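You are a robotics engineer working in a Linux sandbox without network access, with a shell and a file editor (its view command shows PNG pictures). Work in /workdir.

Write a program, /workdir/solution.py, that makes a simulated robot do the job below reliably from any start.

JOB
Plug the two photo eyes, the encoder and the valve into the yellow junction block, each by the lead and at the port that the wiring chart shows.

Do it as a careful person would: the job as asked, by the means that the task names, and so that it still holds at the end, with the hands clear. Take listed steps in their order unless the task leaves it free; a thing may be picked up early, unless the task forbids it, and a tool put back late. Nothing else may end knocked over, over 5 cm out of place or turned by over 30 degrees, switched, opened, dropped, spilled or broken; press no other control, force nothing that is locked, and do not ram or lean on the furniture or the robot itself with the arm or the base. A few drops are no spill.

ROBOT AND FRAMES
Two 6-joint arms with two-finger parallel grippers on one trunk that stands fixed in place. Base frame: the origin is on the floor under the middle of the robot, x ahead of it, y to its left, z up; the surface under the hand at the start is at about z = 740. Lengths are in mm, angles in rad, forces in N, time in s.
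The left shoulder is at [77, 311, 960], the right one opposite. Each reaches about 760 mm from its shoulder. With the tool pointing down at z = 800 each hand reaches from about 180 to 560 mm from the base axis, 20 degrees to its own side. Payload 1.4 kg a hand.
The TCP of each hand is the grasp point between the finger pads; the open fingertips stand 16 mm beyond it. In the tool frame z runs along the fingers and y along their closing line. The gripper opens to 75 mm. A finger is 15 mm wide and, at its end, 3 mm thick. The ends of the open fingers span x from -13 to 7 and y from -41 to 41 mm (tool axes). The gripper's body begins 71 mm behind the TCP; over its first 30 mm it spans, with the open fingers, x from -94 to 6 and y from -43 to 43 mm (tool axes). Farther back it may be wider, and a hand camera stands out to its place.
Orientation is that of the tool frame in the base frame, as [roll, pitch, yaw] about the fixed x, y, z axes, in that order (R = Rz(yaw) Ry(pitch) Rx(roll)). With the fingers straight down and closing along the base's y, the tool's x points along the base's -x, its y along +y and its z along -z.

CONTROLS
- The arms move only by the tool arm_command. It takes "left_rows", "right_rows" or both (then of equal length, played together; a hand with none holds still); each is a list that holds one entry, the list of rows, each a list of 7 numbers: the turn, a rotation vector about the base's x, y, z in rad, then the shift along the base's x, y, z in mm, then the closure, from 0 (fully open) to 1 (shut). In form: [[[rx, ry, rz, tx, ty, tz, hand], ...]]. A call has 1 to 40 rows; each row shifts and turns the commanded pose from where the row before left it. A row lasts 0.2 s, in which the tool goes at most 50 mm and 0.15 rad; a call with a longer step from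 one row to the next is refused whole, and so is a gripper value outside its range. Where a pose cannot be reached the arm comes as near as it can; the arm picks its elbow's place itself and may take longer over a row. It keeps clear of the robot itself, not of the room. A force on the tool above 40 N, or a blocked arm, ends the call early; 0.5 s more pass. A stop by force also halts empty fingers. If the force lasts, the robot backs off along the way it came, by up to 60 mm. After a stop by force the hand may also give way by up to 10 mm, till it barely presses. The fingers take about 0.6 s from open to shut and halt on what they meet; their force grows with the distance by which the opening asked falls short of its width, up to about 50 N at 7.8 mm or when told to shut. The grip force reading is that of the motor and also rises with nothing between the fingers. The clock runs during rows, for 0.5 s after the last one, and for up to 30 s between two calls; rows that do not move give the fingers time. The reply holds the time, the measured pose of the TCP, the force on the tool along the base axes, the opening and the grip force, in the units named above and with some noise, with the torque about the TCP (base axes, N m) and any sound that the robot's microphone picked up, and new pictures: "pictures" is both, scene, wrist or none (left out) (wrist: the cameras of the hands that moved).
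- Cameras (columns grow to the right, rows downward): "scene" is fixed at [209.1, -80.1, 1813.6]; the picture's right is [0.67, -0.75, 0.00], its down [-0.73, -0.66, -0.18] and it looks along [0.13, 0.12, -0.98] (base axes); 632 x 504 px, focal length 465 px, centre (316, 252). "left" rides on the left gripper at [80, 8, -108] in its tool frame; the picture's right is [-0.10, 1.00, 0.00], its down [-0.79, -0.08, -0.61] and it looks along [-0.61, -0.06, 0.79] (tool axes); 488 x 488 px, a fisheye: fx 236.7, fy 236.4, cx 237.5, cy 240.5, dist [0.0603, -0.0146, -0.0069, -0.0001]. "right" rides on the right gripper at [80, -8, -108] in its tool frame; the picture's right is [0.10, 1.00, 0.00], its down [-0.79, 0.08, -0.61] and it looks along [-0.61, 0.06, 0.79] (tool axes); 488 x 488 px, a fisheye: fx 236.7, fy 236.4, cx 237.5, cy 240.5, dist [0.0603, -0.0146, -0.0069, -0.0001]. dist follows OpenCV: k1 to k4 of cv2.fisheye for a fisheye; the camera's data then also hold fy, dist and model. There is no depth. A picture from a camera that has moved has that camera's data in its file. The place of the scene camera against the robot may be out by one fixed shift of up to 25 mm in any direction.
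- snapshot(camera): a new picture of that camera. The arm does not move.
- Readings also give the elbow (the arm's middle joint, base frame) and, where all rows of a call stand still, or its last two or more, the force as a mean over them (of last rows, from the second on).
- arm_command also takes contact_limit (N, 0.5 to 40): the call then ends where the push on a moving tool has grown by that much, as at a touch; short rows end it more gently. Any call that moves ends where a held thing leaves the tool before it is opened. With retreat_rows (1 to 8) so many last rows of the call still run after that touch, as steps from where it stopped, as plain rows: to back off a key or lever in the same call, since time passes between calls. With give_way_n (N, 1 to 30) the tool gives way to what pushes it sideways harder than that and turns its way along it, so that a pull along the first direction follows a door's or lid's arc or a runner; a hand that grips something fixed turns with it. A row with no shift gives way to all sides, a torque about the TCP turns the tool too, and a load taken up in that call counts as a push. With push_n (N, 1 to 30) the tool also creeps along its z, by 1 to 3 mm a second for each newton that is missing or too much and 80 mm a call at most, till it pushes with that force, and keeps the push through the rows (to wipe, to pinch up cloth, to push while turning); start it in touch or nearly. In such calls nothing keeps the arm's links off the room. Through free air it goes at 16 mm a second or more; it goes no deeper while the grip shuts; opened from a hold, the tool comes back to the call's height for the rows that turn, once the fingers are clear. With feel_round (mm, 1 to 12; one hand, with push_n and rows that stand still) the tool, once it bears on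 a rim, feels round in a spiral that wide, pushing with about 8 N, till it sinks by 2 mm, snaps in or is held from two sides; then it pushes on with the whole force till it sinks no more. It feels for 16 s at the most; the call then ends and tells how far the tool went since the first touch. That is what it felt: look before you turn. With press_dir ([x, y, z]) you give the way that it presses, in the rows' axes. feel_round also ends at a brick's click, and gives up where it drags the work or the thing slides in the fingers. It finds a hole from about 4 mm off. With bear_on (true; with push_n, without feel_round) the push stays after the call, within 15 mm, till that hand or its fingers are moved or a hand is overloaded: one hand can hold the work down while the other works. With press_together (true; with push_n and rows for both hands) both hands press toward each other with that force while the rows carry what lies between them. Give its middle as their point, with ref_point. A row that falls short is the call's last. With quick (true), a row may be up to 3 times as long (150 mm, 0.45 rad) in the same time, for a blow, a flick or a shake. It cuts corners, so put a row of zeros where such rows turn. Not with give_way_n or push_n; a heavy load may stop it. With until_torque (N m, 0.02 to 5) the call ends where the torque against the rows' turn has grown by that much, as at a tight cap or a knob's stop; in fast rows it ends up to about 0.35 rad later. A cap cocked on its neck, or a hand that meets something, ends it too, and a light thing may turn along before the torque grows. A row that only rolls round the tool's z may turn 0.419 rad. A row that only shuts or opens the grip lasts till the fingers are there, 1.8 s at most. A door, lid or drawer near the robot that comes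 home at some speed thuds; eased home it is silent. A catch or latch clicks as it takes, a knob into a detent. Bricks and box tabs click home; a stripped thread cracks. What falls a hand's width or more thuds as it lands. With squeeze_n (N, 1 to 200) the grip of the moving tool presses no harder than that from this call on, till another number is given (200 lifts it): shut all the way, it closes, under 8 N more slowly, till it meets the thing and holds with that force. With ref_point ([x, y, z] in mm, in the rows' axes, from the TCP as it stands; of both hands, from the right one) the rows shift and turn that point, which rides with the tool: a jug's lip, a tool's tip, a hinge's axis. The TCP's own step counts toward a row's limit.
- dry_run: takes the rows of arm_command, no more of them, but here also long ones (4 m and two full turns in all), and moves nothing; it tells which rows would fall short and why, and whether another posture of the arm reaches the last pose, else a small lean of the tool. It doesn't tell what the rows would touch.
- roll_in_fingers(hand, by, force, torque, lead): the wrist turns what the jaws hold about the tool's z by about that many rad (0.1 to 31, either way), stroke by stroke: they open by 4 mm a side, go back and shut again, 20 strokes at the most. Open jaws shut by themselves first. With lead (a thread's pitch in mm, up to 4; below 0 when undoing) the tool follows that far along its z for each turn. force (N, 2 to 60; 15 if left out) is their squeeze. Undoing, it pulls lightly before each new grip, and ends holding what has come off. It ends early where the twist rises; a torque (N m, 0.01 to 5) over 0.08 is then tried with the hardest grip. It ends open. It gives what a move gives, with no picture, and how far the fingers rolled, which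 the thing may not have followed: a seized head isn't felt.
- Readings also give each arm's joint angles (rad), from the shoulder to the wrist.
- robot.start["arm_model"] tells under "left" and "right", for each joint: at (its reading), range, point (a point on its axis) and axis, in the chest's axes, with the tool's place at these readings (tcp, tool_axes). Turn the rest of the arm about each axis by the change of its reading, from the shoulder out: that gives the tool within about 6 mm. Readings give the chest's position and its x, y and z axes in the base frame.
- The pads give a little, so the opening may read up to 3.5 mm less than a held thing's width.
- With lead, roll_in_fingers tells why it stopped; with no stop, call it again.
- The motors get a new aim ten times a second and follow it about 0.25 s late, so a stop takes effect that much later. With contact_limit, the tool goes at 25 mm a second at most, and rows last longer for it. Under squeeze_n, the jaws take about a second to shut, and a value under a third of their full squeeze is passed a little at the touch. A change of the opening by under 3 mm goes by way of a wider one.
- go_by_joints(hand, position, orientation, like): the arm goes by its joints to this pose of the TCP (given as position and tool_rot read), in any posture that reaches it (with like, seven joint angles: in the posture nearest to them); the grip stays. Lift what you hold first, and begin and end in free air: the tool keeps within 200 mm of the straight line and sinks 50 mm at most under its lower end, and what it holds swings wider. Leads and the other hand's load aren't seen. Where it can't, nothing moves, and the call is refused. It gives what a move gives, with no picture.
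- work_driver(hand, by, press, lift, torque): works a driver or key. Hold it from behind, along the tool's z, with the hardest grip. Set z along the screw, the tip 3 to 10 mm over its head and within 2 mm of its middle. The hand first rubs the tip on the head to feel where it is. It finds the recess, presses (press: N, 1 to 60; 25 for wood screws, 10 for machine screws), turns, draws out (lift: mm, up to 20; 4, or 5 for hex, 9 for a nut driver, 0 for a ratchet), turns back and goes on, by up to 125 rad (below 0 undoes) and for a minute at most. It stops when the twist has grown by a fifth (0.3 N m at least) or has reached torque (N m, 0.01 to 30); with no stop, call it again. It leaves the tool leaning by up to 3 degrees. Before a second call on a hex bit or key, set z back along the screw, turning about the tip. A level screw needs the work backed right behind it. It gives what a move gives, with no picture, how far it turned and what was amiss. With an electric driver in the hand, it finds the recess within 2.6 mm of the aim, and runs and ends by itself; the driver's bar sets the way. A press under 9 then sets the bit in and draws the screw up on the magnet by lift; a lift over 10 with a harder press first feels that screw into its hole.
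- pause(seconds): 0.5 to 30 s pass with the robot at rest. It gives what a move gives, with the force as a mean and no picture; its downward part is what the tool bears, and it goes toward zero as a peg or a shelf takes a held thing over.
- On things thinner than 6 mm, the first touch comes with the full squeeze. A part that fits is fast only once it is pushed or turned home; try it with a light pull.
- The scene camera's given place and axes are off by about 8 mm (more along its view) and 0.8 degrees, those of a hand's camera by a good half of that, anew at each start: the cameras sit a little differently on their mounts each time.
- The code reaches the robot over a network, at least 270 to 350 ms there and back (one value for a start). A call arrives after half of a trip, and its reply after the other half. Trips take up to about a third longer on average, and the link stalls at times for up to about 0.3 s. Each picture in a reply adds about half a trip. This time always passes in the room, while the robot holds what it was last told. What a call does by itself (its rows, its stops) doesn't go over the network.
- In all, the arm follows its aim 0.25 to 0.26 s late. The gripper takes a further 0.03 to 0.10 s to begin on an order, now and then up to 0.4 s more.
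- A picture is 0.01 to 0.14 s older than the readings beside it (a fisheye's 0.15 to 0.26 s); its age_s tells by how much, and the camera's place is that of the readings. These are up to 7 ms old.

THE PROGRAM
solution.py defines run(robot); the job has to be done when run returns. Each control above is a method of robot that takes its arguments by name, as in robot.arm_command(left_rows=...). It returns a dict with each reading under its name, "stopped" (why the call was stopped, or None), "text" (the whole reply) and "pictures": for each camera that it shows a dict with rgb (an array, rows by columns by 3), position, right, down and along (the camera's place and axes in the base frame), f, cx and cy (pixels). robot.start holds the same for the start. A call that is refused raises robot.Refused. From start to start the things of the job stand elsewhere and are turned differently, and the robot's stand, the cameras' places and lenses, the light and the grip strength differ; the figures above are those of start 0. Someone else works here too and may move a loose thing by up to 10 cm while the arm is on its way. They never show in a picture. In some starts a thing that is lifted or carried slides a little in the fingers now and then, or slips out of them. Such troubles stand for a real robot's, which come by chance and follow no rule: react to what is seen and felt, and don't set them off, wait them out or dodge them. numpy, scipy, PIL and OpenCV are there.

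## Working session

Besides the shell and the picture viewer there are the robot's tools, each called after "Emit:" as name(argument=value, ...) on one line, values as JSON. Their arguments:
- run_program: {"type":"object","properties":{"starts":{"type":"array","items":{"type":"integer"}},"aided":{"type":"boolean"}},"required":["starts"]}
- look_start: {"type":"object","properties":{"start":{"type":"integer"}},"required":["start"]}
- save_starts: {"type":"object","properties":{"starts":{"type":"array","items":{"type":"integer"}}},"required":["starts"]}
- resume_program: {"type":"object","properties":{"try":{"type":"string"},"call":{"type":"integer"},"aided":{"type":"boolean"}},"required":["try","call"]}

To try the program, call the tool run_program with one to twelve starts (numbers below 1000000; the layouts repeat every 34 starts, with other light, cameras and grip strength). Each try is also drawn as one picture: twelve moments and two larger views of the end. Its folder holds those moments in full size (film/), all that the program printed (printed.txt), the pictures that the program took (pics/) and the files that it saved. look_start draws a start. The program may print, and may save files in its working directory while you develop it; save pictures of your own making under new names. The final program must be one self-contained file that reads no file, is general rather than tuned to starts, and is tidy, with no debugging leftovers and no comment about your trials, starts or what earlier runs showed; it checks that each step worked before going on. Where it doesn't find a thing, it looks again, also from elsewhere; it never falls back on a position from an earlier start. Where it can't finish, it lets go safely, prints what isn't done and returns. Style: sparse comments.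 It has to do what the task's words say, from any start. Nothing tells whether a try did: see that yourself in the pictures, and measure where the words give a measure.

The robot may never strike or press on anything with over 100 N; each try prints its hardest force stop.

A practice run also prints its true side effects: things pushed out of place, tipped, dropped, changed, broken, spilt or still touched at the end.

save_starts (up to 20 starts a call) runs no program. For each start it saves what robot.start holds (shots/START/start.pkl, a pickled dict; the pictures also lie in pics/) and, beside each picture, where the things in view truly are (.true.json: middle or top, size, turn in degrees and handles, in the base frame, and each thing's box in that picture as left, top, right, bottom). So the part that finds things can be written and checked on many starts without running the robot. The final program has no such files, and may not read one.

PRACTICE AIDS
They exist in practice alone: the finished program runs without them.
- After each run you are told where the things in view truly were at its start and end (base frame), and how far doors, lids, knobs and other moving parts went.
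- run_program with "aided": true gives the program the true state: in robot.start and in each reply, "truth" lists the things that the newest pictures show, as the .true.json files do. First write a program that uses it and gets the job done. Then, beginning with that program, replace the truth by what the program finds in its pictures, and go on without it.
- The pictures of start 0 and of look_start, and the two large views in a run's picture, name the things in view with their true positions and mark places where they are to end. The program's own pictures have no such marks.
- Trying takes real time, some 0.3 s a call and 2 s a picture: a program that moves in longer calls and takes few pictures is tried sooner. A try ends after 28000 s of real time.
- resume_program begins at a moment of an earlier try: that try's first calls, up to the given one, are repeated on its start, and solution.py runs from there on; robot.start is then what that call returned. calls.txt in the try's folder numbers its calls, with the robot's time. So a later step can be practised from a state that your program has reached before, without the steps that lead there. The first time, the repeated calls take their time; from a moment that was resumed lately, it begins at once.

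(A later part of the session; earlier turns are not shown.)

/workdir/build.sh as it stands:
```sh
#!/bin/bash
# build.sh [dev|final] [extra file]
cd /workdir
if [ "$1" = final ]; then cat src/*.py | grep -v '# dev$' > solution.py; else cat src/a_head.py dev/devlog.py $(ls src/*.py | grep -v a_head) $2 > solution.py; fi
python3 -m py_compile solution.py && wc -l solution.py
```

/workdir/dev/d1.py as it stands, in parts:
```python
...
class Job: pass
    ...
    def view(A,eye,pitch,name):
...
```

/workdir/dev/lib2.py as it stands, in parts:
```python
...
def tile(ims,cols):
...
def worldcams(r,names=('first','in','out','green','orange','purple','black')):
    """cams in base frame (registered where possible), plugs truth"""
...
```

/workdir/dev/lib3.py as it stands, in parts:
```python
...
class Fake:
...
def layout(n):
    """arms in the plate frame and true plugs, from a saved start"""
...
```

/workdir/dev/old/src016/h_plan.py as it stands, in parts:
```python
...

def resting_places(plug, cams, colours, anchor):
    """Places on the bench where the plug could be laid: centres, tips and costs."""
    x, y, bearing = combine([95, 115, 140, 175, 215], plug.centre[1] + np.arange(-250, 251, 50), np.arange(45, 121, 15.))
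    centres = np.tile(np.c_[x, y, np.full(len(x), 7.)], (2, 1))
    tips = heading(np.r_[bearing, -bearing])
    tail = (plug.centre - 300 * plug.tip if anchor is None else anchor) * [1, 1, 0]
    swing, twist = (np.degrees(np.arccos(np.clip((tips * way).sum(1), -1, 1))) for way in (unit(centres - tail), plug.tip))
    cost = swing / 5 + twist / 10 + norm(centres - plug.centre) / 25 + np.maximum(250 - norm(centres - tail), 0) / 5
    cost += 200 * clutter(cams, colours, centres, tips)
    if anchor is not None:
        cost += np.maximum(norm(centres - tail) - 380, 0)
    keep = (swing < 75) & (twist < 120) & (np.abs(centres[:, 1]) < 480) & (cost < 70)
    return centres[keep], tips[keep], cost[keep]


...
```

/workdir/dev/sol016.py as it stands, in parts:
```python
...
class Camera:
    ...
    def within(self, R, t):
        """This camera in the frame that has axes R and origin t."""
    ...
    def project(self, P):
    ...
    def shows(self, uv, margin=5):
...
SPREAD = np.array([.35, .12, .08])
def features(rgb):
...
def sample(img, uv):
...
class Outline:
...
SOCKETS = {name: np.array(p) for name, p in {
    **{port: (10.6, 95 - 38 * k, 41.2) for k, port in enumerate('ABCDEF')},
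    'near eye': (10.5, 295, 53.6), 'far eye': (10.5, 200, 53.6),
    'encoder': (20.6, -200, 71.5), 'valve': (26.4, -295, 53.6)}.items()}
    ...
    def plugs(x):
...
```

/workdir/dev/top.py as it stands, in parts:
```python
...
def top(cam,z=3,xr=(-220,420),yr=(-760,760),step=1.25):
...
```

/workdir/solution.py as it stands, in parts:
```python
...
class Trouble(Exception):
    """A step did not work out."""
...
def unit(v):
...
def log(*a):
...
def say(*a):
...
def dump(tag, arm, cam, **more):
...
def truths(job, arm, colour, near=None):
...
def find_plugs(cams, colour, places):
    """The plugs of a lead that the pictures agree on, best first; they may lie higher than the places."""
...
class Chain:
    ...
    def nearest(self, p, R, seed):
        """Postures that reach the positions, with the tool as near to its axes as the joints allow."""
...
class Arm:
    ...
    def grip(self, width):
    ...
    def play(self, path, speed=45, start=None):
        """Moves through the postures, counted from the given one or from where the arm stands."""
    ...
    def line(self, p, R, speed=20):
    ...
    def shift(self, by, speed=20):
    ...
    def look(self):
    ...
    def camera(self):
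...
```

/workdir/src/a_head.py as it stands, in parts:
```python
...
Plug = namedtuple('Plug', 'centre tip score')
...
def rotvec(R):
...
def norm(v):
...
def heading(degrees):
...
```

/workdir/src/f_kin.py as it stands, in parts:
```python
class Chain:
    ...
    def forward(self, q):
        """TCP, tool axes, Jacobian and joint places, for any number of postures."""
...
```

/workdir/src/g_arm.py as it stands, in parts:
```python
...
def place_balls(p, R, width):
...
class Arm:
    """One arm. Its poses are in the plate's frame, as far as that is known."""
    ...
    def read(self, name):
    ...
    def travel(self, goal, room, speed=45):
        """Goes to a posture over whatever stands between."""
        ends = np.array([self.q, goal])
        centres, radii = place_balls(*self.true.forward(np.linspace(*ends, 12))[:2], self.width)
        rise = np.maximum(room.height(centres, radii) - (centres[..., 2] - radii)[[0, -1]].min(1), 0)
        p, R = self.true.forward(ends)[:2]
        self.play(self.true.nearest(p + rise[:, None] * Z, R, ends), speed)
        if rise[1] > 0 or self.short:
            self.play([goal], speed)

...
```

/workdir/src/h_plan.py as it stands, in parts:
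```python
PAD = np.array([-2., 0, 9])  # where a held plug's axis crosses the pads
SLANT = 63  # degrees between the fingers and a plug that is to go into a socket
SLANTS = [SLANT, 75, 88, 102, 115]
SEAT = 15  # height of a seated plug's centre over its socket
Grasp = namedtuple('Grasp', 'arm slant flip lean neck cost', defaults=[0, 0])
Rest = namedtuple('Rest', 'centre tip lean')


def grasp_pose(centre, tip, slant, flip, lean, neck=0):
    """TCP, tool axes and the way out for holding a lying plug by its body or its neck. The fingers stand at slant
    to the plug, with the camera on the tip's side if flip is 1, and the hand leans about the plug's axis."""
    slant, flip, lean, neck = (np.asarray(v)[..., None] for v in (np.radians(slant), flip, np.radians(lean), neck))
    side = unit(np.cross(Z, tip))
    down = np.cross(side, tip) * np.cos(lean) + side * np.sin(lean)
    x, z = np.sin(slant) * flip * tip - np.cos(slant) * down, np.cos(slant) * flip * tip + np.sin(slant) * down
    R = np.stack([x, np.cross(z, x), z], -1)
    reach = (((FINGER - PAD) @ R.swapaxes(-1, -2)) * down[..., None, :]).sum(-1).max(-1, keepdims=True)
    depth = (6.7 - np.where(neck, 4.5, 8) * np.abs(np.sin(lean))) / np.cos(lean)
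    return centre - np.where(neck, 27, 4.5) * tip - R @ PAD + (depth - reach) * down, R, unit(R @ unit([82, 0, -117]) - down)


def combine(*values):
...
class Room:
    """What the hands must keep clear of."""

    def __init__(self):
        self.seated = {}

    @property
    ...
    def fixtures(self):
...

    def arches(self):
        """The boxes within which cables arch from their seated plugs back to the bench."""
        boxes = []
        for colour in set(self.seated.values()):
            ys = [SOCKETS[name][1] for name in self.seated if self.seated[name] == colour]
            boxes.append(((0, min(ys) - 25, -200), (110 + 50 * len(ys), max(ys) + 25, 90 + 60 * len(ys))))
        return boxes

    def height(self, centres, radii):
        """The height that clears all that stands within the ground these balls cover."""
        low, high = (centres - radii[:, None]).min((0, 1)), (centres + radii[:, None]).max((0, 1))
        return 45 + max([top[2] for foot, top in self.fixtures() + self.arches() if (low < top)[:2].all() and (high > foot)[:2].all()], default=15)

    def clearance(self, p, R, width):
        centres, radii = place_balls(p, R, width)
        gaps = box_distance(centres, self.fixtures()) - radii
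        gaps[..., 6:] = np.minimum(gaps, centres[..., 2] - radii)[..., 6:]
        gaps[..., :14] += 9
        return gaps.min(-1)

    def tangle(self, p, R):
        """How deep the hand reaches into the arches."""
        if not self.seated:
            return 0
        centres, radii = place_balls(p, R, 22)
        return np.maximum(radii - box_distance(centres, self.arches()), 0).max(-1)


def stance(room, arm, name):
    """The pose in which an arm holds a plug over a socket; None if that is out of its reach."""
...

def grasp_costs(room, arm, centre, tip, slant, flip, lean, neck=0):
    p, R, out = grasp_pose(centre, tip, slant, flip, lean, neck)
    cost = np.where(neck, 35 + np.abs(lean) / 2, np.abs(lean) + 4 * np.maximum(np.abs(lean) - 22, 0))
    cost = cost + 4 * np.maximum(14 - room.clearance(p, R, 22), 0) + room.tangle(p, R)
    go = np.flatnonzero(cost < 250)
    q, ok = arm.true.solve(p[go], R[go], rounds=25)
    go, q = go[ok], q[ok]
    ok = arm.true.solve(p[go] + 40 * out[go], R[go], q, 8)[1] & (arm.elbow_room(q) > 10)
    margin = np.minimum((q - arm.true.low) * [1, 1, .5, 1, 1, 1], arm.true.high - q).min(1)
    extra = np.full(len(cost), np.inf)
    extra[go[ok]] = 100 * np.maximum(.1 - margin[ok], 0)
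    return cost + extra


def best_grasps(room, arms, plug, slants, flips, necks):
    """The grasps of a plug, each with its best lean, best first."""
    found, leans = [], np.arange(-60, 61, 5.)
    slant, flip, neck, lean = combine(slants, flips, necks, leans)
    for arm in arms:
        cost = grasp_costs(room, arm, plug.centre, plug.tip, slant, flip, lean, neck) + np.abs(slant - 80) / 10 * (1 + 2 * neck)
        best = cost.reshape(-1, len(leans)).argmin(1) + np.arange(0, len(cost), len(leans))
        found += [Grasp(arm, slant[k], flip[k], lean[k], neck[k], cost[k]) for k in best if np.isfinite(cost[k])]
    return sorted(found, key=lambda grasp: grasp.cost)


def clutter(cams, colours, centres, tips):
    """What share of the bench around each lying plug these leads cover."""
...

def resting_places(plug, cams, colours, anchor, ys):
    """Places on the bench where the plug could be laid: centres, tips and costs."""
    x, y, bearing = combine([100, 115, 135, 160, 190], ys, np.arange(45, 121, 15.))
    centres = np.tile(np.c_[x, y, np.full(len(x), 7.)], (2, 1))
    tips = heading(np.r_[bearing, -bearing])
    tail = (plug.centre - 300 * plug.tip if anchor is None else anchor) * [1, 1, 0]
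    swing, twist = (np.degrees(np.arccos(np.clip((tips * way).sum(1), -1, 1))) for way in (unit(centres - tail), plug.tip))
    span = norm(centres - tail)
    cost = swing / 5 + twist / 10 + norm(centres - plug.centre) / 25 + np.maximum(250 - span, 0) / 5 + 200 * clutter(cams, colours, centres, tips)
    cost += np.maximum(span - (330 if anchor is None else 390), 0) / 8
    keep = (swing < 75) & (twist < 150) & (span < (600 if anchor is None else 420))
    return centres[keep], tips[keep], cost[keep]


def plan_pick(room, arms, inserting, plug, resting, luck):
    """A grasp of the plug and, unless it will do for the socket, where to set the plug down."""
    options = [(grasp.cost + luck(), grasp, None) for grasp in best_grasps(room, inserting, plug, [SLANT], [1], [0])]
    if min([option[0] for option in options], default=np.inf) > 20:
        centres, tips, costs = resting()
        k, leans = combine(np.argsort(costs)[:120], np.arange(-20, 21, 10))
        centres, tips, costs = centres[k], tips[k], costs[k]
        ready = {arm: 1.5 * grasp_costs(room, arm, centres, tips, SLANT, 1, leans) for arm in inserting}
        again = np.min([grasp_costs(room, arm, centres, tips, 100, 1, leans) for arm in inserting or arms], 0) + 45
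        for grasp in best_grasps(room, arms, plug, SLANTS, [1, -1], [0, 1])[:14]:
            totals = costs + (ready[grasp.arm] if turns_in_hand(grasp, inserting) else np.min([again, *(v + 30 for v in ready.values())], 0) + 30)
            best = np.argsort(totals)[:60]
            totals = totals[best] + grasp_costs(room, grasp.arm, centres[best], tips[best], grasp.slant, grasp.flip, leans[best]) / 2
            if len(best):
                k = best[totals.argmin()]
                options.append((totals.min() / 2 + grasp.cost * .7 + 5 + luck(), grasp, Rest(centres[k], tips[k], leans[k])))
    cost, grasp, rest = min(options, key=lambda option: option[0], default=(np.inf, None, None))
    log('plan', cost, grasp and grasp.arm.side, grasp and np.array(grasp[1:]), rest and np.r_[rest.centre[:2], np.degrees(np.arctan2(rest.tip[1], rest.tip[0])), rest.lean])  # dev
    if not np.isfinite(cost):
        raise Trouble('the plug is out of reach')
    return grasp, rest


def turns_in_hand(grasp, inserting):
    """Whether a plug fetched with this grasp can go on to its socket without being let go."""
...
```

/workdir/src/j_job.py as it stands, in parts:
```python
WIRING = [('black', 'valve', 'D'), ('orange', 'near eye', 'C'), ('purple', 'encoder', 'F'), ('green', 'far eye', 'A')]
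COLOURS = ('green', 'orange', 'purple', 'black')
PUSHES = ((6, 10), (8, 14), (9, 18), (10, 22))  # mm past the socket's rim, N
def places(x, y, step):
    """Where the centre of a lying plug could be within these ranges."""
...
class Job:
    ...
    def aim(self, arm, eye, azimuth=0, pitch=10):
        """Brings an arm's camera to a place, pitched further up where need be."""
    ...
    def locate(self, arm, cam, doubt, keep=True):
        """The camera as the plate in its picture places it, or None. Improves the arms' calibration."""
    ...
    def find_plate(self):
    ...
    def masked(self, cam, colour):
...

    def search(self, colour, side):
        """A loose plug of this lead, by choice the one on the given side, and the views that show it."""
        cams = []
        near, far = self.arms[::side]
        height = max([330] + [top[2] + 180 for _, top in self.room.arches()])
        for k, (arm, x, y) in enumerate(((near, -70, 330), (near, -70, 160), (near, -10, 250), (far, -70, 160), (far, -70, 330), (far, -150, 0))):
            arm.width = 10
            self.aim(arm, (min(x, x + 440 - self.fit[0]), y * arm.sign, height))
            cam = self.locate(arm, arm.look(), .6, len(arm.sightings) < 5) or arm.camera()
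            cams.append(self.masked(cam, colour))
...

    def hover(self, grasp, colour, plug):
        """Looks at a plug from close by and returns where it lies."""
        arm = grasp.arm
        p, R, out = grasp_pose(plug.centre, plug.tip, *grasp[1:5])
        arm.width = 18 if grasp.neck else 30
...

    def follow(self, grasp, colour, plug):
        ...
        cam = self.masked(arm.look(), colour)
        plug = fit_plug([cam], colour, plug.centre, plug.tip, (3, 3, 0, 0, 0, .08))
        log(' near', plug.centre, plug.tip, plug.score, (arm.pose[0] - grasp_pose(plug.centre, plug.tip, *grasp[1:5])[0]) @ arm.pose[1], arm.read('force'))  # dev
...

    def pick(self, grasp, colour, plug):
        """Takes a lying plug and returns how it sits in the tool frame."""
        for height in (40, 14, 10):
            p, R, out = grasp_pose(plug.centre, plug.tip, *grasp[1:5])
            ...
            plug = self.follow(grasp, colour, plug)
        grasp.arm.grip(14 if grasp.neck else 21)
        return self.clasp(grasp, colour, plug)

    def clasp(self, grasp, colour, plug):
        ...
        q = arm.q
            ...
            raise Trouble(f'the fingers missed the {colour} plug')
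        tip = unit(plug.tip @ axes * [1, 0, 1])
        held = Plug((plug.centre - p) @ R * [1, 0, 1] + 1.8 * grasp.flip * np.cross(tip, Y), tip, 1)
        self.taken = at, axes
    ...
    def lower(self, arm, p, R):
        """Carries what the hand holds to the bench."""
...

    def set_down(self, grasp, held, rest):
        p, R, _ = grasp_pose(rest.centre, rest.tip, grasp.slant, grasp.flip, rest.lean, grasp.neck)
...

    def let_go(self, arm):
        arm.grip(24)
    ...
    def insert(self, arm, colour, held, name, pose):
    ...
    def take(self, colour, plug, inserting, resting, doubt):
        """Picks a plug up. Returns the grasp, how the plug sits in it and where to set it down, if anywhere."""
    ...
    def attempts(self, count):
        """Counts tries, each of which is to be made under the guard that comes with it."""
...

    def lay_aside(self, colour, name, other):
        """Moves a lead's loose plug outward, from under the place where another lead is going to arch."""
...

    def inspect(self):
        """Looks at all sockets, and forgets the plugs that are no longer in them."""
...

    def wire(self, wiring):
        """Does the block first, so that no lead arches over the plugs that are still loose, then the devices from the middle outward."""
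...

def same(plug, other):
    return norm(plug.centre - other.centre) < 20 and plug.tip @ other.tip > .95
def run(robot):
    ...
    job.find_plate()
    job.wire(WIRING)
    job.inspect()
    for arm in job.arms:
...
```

View /workdir/view/a.png

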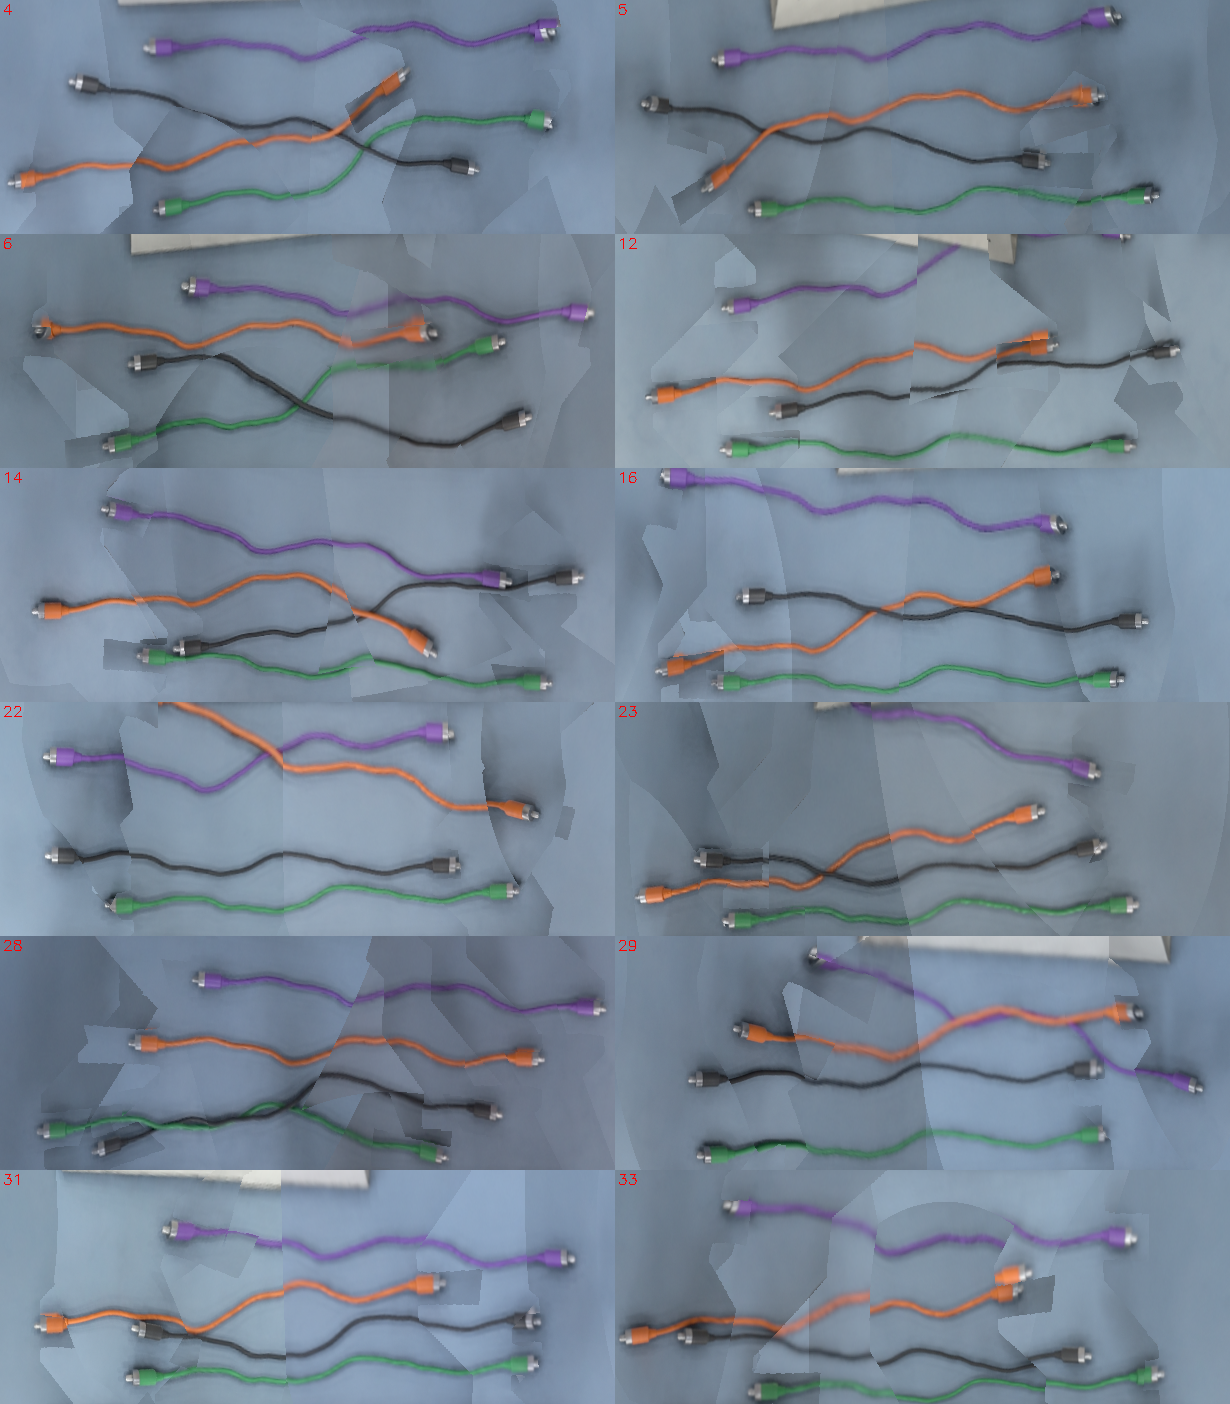

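```bash
cd /workdir && cp -r src dev/old/src021 && python3 - <<'E'
p='src/h_plan.py'; s=open(p).read()
def rep(a,b):
    global s
    assert a in s, a
    s=s.replace(a,b)
rep('''Grasp = namedtuple('Grasp', 'arm slant flip lean neck cost', defaults=[0, 0])
Rest = namedtuple('Rest', 'centre tip lean')


def grasp_pose(centre, tip, slant, flip, lean, neck=0):
    """TCP, tool axes and the way out for holding a lying plug by its body or its neck. The fingers stand at slant
    to the plug, with the camera on the tip's side if flip is 1, and the hand leans about the plug's axis."""
    slant, flip, lean, neck = (np.asarray(v)[..., None] for v in (np.radians(slant), flip, np.radians(lean), neck))
''','''Lead = namedtuple('Lead', 'colour device port side')
Rest = namedtuple('Rest', 'centre tip lean')


class Grasp(namedtuple('Grasp', 'arm slant flip lean neck skew cost', defaults=[0, 0, 0])):
    def pose(self, plug):
        return grasp_pose(plug.centre, plug.tip, *self[1:6])


def grasp_pose(centre, tip, slant, flip, lean, neck=0, skew=0):
    """TCP, tool axes and the way out for holding a lying plug by its body or its neck. The fingers stand at slant
    to the plug, with the camera on the tip's side if flip is 1. The hand leans about the plug's axis and is
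    skewed about the vertical, so that shutting it turns the plug."""
    slant, flip, lean, neck, skew = (np.asarray(v)[..., None] for v in (np.radians(slant), flip, np.radians(lean), neck, np.radians(skew)))
    hold = centre - np.where(neck, 27, 4.5) * tip
    tip = tip * np.cos(skew) + np.cross(Z, tip) * np.sin(skew)
''')
rep('return centre - np.where(neck, 27, 4.5) * tip - R @ PAD','return hold - R @ PAD')
rep('''    def __init__(self):
        self.seated = {}
''','''    def __init__(self):
        self.leads, self.seated = [], {}
''')
a=s.index('    def arches(self):'); b=s.index('    def clearance(')
s=s[:a]+'''    def arches(self):
        """The boxes within which cables arch from their seated plugs."""
        boxes = []
        for lead in self.leads:
            ys = [SOCKETS[name][1] for name in (lead.device, lead.port) if name in self.seated]
            if len(ys) == 2:
                boxes.append(((0, min(ys) - 25, -200), (210, max(ys) + 25, 210)))
            elif ys:
                ys.append(ys[0] + 150 * lead.side)
                boxes.append(((0, min(ys) - 10, -200), (65, max(ys) + 10, 145)))
        return boxes

    def lack(self, centres, radii):
        """By how much these balls would have to rise to pass over all that stands below them."""
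        low, high = np.swapaxes(self.fixtures() + self.arches(), 0, 1)
        beside = np.maximum(low - centres[..., None, :], centres[..., None, :] - high)[..., :2].max(-1)
        ground = np.where(beside < radii[:, None] + 15, high[:, 2], 10).max(-1)
        return (ground + 35 + radii - centres[..., 2]).max(-1)

'''+s[b:]
rep('''        if not self.seated:
            return 0
''','''        if not self.arches():
            return 0
''')
rep('''def grasp_costs(room, arm, centre, tip, slant, flip, lean, neck=0):
    p, R, out = grasp_pose(centre, tip, slant, flip, lean, neck)
    cost = np.where(neck, 35 + np.abs(lean) / 2, np.abs(lean) + 4 * np.maximum(np.abs(lean) - 22, 0))
''','''def grasp_costs(room, arm, centre, tip, slant, flip, lean, neck=0, skew=0):
    p, R, out = grasp_pose(centre, tip, slant, flip, lean, neck, skew)
    cost = np.where(neck, 35 + np.abs(lean) / 2, np.abs(lean) + 4 * np.maximum(np.abs(lean) - 22, 0)) + np.abs(skew) / 2
''')
rep('''def best_grasps(room, arms, plug, slants, flips, necks):''','''def best_grasps(room, arms, plug, slants, flips, necks, skews):''')
rep('''    slant, flip, neck, lean = combine(slants, flips, necks, leans)
''','''    slant, flip, neck, skew, lean = combine(slants, flips, necks, skews, leans)
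''')
rep('plug.tip, slant, flip, lean, neck) + np.abs','plug.tip, slant, flip, lean, neck, skew) + np.abs')
rep('lean[k], neck[k], cost[k])','lean[k], neck[k], skew[k], cost[k])')
rep('[SLANT], [1], [0])]','[SLANT], [1], [0], [-20, -10, 0, 10, 20])]')
rep('[1, -1], [0, 1])[:14]','[1, -1], [0, 1], [0])[:14]')
open(p,'w').write(s)
p='src/g_arm.py'; s=open(p).read()
rep('''        centres, radii = place_balls(*self.true.forward(np.linspace(*ends, 12))[:2], self.width)
        rise = np.maximum(room.height(centres, radii) - (centres[..., 2] - radii)[[0, -1]].min(1), 0)
        p, R = self.true.forward(ends)[:2]
''','''        p, R = self.true.forward(np.linspace(*ends, 25))[:2]
        level = (p[:, 2] + room.lack(*place_balls(p, R, self.width))).max()
        p, R, rise = p[[0, -1]], R[[0, -1]], np.maximum(level - p[[0, -1], 2], 0)
''')
open(p,'w').write(s)
E
cat > dev/t27.py <<'E'
exec(open('/workdir/dev/lib3.py').read())
st,T=layout(29)
for px,py in ((490,0),(440,0),(340,0)):
    arms=[Arm(Fake(st),s,np.array([px,py,740.])) for s in ('left','right')]
    room=Room()
    print('plate',px,py,{n:[a.side[0] for a in arms if stance(room,a,n)] for n in ('A','C','D','F','far eye','near eye')})
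    for y,h in ((45,-90),(45,-75),(45,-105),(-20,-90),(440,90),(440,100),(500,90),(500,100)):
        out=[]
        for x in (70,90,110,130,150):
            g=best_grasps(room,arms,Plug(np.array([x,y,7.]),heading(float(h)),1),[SLANT],[1],[0],[-20,-10,0,10,20])
            out.append('%s%3.0f(%3.0f,%3.0f)'%(g[0].arm.side[0],g[0].cost,g[0].lean,g[0].skew) if g else '   -         ')
        g=best_grasps(room,arms,Plug(np.array([150,y,7.]),heading(float(h)),1),SLANTS,[1,-1],[0],[0])
        print('%4d %4d'%(y,h),*out,'| any@150', g[0].arm.side[0], np.array(g[0][1:]))
E
OMP_NUM_THREADS=1 python3 dev/t27.py
```

```text
plate 490 0 {'A': ['l', 'r'], 'C': ['l', 'r'], 'D': ['l', 'r'], 'F': ['l', 'r'], 'far eye': ['l', 'r'], 'near eye': ['l']}
  45  -90 l 59(  0,  0) l  6(  0,  0) l 12( 10,  0) l 17( 15,  0) l 22( 20,  0) | any@150 l [75.   1.  20.   0.   0.  20.5]
  45  -75 l 69(  0,-20) l 17(  5,-20) l 20(  5,-10) l 24( 10,-10) l 28( 15,-10) | any@150 l [115.   -1.   20.    0.    0.   23.5]
  45 -105 l 64(  0, 10) l 13(  5, 10) l 19( 10, 10) l 26( 15, 10) l 33( 15, 20) | any@150 l [88.   1.  25.   0.   0.  37.8]
 -20  -90 l 76( 10,-10) l 22( 15,-10) l 27( 20,-10) l 25( 15,  0) l 44( 25,  0) | any@150 r [63.   -1.   20.    0.    0.   23.83]
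 440   90 l  9(  5,  0) l  2(  0,  0) l  7(  0,-10) l 12( -5,-10) l 17(-10,-10) | any@150 l [ 75.    1.  -15.    0.    0.   15.5]
 440  100 l  5(  0,  0) l  7(  0,-10) l 12(  0,-20) l 17( -5,-20) l 22(-10,-20) | any@150 l [ 75.    1.  -20.    0.    0.   20.5]
 500   90 l  2(  0,  0) l  2(  0,  0) l  7( -5,  0) l 13(-10,  0) l 20(-15,  0) | any@150 l [ 63.     1.   -15.     0.     0.    19.69]
 500  100 l  7(  0,-10) l  7(  0,-10) l 12( -5,-10) l 18(-10,-10) l 25(-15,-10) | any@150 l [ 88.    1.  -20.    0.    0.   20.8]
plate 440 0 {'A': ['l', 'r'], 'C': ['l', 'r'], 'D': ['l', 'r'], 'F': ['l', 'r'], 'far eye': ['l', 'r'], 'near eye': ['l', 'r']}
  45  -90 l 54(-15,  0) l  4(  0,  0) l  2(  0,  0) l  2(  0,  0) l  7(  5,  0) | any@150 l [63.   1.   5.   0.   0.   6.7]
  45  -75 l 65(-10,-20) l 12(  0,-20) l 12(  0,-20) l 17(  5,-20) l 16(  0,-10) | any@150 l [115.   -1.    5.    0.    0.   11.9]
  45 -105 l 57( -5,  0) l  2(  0,  0) l  7(  5,  0) l 12( 10,  0) l 17( 10, 10) | any@150 l [75.   1.  15.   0.   0.  15.5]
 -20  -90 l 62( -5,-10) l  7(  0,-10) l 12(  5,-10) l 18( 10,-10) l 24( 15,-10) | any@150 r [63.   -1.    5.    0.    0.   12.04]
 440   90 l  7(  0, 10) l  2(  0,  0) l  2(  0,  0) l  2(  0,  0) l  7(  0,-10) | any@150 l [75.   1.  -5.   0.   0.   5.5]
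 440  100 l  2(  0,  0) l  2(  0,  0) l  2(  0,  0) l  7(  0,-10) l 12(  0,-20) | any@150 l [88.    1.   -5.    0.    0.    8.66]
 500   90 l  2(  0,  0) l  2(  0,  0) l  2(  0,  0) l  2(  0,  0) l  7( -5,  0) | any@150 l [75.   1.  -5.   0.   0.   5.5]
 500  100 l  2(  0,  0) l  2(  0,  0) l  2(  0,  0) l  7(  0,-10) l 12( -5,-10) | any@150 l [ 75.    1.  -10.    0.    0.   10.5]
plate 340 0 {'A': ['l', 'r'], 'C': ['l', 'r'], 'D': ['l', 'r'], 'F': ['l', 'r'], 'far eye': ['l', 'r'], 'near eye': ['l', 'r']}
  45  -90 l 56(-20,-10) l  7(  0,-10) l  7(  0,-10) l  7(  0,-10) l  6(  0,  0) | any@150 l [102.   -1.    0.    0.    0.    2.2]
  45  -75 l 61(-20,-20) l 12(  0,-20) l 12(  0,-20) l 12(  0,-20) l 12(  0,-20) | any@150 r [75.  -1.   0.   0.   0.   0.5]
  45 -105 l 51(-20,  0) l  2(  0,  0) l  2(  0,  0) l  2(  0,  0) l  2(  0,  0) | any@150 l [75.   1.   0.   0.   0.   0.5]
 -20  -90 l 60(-20,-10) l 11(  0,-10) l  9(  0,-10) l  7(  0,-10) l  7(  0,-10) | any@150 r [102.    1.    0.    0.    0.    2.2]
 440   90 l  7(  0, 10) l  2(  0,  0) l  2(  0,  0) l  2(  0,  0) l  2(  0,  0) | any@150 l [75.   1.   0.   0.   0.   0.5]
 440  100 l  2(  0,  0) l  2(  0,  0) l  2(  0,  0) l  2(  0,  0) l  2(  0,  0) | any@150 l [75.   1.   0.   0.   0.   0.5]
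 500   90 l  2(  0,  0) l  2(  0,  0) l  2(  0,  0) l  2(  0,  0) l  2(  0,  0) | any@150 l [75.   1.   0.   0.   0.   0.5]
 500  100 l  2(  0,  0) l  2(  0,  0) l  2(  0,  0) l  2(  0,  0) l  2(  0,  0) | any@150 l [75.   1.   0.   0.   0.   0.5]
```

```bash
cd /workdir && cat > dev/t28.py <<'E'
exec(open('/workdir/dev/top.py').read().split("if sys.argv[0]")[0])
ims=[]
for r in RUNS:
    C,P,(Rp,o)=worldcams(r)
    out=[]
    for s,k in (('l',1),('r',-1)):
        for n in ('first','out'):
            c=C[s,n].within(Rp,o); ys=np.arange(480,720,2.)*k
            Pt=np.stack(np.meshgrid(np.arange(-40,60,5.),ys,[0.],indexing='ij'),-1)[:,:,0]
            uv=c.project(Pt); f=np.median(sample(features(c.rgb),uv),0); g=norm((f[4:]-f[:-4])/SPREAD); g[~c.shows(uv).all(0)[4:]]=0
            out.append(int(ys[2+g.argmax()]))
    print(int(r[-2:])%34,o.round(),np.degrees(rotvec(Rp)[2]).round(1),out)
E
OMP_NUM_THREADS=1 python3 dev/t28.py
```

```text
4 [ 492. -101.  740.] -0.1 [600, 596, -558, -486]
5 [482. -11. 740.] -1.7 [600, 512, -598, -598]
6 [485. -96. 740.] 0.9 [598, 596, -500, -484]
12 [331. -51. 740.] 0.7 [506, 484, -484, -484]
14 [387. -60. 740.] -1.0 [570, 484, -484, -484]
16 [494.  27. 740.] 3.9 [600, 592, -600, -488]
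22 [490.  -9. 740.] -0.9 [600, 592, -598, -510]
23 [434. -11. 740.] -1.6 [488, 484, -486, -484]
28 [337. -51. 740.] -0.4 [484, 484, -484, -484]
29 [491.  15. 740.] 1.9 [600, 558, -598, -500]
31 [496.  41. 740.] -1.5 [516, 484, -598, -596]
33 [490.  58. 740.] 0.8 [600, 508, -596, -596]
```

```bash
cd /workdir && python3 - <<'E'
p='src/j_job.py'; s=open(p).read()
def rep(a,b):
    global s
    assert a in s, a
    s=s.replace(a,b)
def between(a,b,new):
    global s
    i=s.index(a); j=s.index(b,i); s=s[:i]+new+s[j:]
rep('''WIRING = [('black', 'valve', 'D'), ('orange', 'near eye', 'C'), ('purple', 'encoder', 'F'), ('green', 'far eye', 'A')]
''','''WIRING = [Lead('black', 'valve', 'D', -1), Lead('orange', 'near eye', 'C', 1), Lead('purple', 'encoder', 'F', -1), Lead('green', 'far eye', 'A', 1)]
LANES = [((100, 38), (80, 558)), ((138, 38), (125, 558))]  # x and y of both plugs of a laid out lead, for the inner and the outer device
''')
between('    def search(self','    def hover(', '''    def view(self, x, y):
        """A picture of the bench from above that place."""
        arm = self.arms[0 if y > 0 else 1]
        arm.width = 10
        height = max([330] + [top[2] + 180 for _, top in self.room.arches()])
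        self.aim(arm, (min(x, x + 440 - self.fit[0]), y, height))
        cam = self.locate(arm, arm.look(), .6, len(arm.sightings) < 5) or arm.camera()
        dump('view', arm, cam, seated=dict(self.room.seated))  # dev
        self.viewer = arm  # dev
        return cam

    def loose(self, cams, colour):
        plugs = find_plugs([self.masked(cam, colour) for cam in cams], colour, places((-150, 400), (-620, 620), 3))
        log('search', colour, *[(p.centre, p.tip, round(p.score, 2)) for p in plugs], truths(self, self.viewer, colour))  # dev
        dump('search', self.viewer, cams[-1], colour=colour, plugs=plugs, seated=dict(self.room.seated))  # dev
        return [plug for plug in plugs if all(norm(plug.centre - miss) > 20 for miss in self.misses)]

    def search(self, colour, y, pointing):
        """A loose plug of this lead, by choice one that points left (1) or right (-1), and the views that show it."""
        side, y = np.sign(y), np.clip(abs(y), 90, 370)
        cams = [self.view(-70, side * (y + 80))]
        for k, (x, y) in enumerate(((-70, y - 80), (-10, y), (-70, 480 - y), (-70, -120), (-70, -350))):
            cams.append(self.view(x, side * y))
            plugs = [plug for plug in self.loose(cams, colour) if plug.score > (.48, .42, .42, .38, .36)[k]]
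            plugs = [plug for plug in plugs if plug.tip[1] * pointing > .3] or plugs * (k > 3 or k > 1 and colour in self.room.seated.values())
            if plugs:
                return plugs[0], [self.masked(cam, 'black') for cam in cams]
        self.misses = []
        raise Trouble(f'no loose {colour} plug is to be seen')

''')
s=s.replace('grasp_pose(plug.centre, plug.tip, *grasp[1:5])','grasp.pose(plug)')
rep('(3, 3, 0, 0, 0, .08)','(3.5, 3.5, 0, 0, 0, .12)')
rep('''    def pick(self, grasp, colour, plug):''','''    def pick(self, grasp, colour, plug, heights=(40, 14, 10)):''')
rep('for height in (40, 14, 10):','for height in heights:')
rep('grasp.arm.grip(14 if grasp.neck else 21)','grasp.arm.grip(14 if grasp.neck else 21 + abs(grasp.skew) / 4)')
rep('''        tip = unit(plug.tip @ axes * [1, 0, 1])
        held = Plug((plug.centre - p) @ R * [1, 0, 1] + 1.8''','''        tip = unit(plug.tip @ axes * [1, 0, 1])
        held = Plug((plug.centre - p) @ R * [1, 0, 1] + 1.8''')
between('    def set_down(','    def let_go(','''    def set_down(self, grasp, held, rest, via=None):
        p, R, _ = grasp._replace(lean=rest.lean, skew=0).pose(rest)
        p[2] = max(p[2], (rest.centre - R @ held.centre)[2])
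        if via is not None:
            grasp.arm.shift(max(via[2] - 50, 0) * Z)
            grasp.arm.line(p + via - rest.centre, R, 15)
        self.lower(grasp.arm, p, R)

    def regrasp(self, grasp, colour, held, rest):
        """Swings the hand to the slant for the socket while its half open fingers fence the plug in."""
        arm = grasp.arm
        arm.grip(17)
        p, R = arm.pose
        laid = Plug((p + R @ held.centre) * [1, 1, 0] + 7 * Z, unit(R @ held.tip * [1, 1, 0]), 1)
        p, R, _ = grasp_pose(laid.centre, laid.tip, np.linspace(grasp.slant, SLANT, 7), 1, np.full(7, rest.lean))
        arm.play(arm.true.nearest(p + 3 * Z, R, arm.q), 25)
        cam = self.masked(arm.look(), colour)
        plugs = find_plugs([cam], colour, places(*(laid.centre[:2, None] + [-45, 45]), 2))
        log('caged', laid.centre, *[(p.centre, p.tip, round(p.score, 2)) for p in plugs])  # dev
        dump('near', arm, cam, colour=colour, plugs=plugs)  # dev
        if not plugs or plugs[0].tip @ laid.tip < .7:
            raise Trouble(f'the {colour} plug has sprung away')
        grasp = Grasp(arm, SLANT, 1, rest.lean, 0, np.clip(np.degrees(np.cross(plugs[0].tip, laid.tip)[2]), -25, 25))
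        if norm((grasp.pose(plugs[0])[0] - arm.pose[0])[:2]) < 4:
            return self.clasp(grasp, colour, plugs[0])
        arm.grip(28)
        return self.pick(grasp, colour, plugs[0], (25, 14, 10))

''')
between('    def lay_aside(','    def inspect(','''    def slide_out(self, lead, trailing, lane):
        """Draws a lead lengthwise to its device's side, so that its trailing plug comes to lie before the block."""
        start, end = (np.array([x, y * lead.side, 7.]) for x, y in lane)
        bearing = np.clip(np.degrees(np.arctan2(trailing[0] - start[0], abs(trailing[1] - start[1]))), -10, 32)
        rise = 200 if bearing > 12 else 40
        via = start + np.sqrt(515 ** 2 - rise ** 2) * heading(lead.side * (90 + bearing)) + rise * Z
        tips = heading(lead.side * np.array([80, 90, 100.]))
        for guard, doubt in self.attempts(3):
            with guard:
                plug, _ = self.search(lead.colour, 270 * lead.side, lead.side)
                grasp, held, rest = self.take(lead.colour, plug, [], lambda _: (np.tile(end, (3, 1)), tips, np.array([30, 0, 30])), doubt)
                self.set_down(grasp, held, rest, via)
                self.let_go(grasp.arm)
                say(lead.colour, 'slid out', trailing, via)  # dev
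                return

    def lay_out(self):
        """Parts the leads, the foremost first, so that none has to be carried across another later."""
        cams = [self.view(-70, y) for y in (-330, -160, 160, 330)]
        ends = {}
        for lead in self.room.leads:
            plugs = self.loose(cams, lead.colour)
            ends[lead] = [next((plug.centre for plug in plugs if plug.tip[1] * side > .5), np.array([200, 260 * side, 7])) for side in (lead.side, -lead.side)]
        for lead in sorted(ends, key=lambda lead: ends[lead][0][0]):
            self.slide_out(lead, ends[lead][1], LANES[self.is_outer(lead)])

    def is_outer(self, lead):
        return any(other.side == lead.side and abs(SOCKETS[other.device][1]) < abs(SOCKETS[lead.device][1]) for other in self.room.leads)

    def connect(self, lead, name):
        """Brings one plug of a lead into the named socket."""
        colour, others = lead.colour, set(COLOURS) - {lead.colour}
        stances = {arm: pose for arm in self.arms if (pose := stance(self.room, arm, name))}
        other, y, pointing = (lead.device, 40, -1) if name == lead.port else (lead.port, 440, 1)
        anchor = SOCKETS[other] if other in self.room.seated else None
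        for guard, doubt in self.attempts(4 if stances else 0):
            with guard:
                plug, cams = self.search(colour, y * lead.side, pointing * lead.side)
                grasp, held, rest = self.take(colour, plug, list(stances), lambda at: resting_places(at, cams, others, anchor), doubt)
                if rest:
                    self.set_down(grasp, held, rest)
                    if not turns_in_hand(grasp, stances):
                        self.let_go(grasp.arm)
                        say(colour, 'fetched')  # dev
                        continue
                    held = self.regrasp(grasp, colour, held, rest)
                self.insert(grasp.arm, colour, held, name, stances[grasp.arm])
                say(colour, name, 'in')  # dev
                return

''')
between('    def wire(','def same(','''    def wire(self):
        """Does the block first, so that no loop stands over a loose plug, and the inner leads before the outer ones."""
        leads = sorted(self.room.leads, key=self.is_outer)
        for lead, name in [(lead, lead.port) for lead in leads] + [(lead, lead.device) for lead in leads]:
            if name not in self.room.seated:
                self.connect(lead, name)


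''')
rep('''    job.wire(WIRING)
''','''    job.room.leads = WIRING
    job.lay_out()
    job.wire()
''')
open(p,'w').write(s)
p='src/h_plan.py'; s=open(p).read()
between('def resting_places(','def plan_pick(','''def resting_places(plug, cams, colours, anchor):
    """Places on the bench where the plug could be laid: centres, tips and costs."""
    x, y, bearing = combine([90, 105, 120, 140, 165], np.arange(-500, 501, 40), np.arange(45, 121, 15.))
    centres = np.tile(np.c_[x, y, np.full(len(x), 7.)], (2, 1))
    tips = heading(np.r_[bearing, -bearing])
    tail = (plug.centre - 300 * plug.tip if anchor is None else anchor) * [1, 1, 0]
    swing, twist = (np.degrees(np.arccos(np.clip((tips * way).sum(1), -1, 1))) for way in (unit(centres - tail), plug.tip))
    span = norm(centres - tail)
    cost = swing / 5 + twist / 10 + norm(centres - plug.centre) / 25 + 200 * clutter(cams, colours, centres, tips)
    cost += np.maximum(250 - span, 0) / 5 + np.maximum(span - (320 if anchor is None else 380), 0) / 4
    return centres, tips, cost


''')
open(p,'w').write(s)
E
cat > dev/x_h.py <<'E'


def run(robot):
    job = Job(robot)
    job.find_plate()
    job.room.leads = WIRING
    job.lay_out()
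    for y in (-450, -150, 150, 450):
        job.view(-70, y)
E
./build.sh dev dev/x_h.py; python3 -m pyflakes solution.py 2>&1 | head
```

```text
1409 solution.py
python3.13: No module named pyflakes
```

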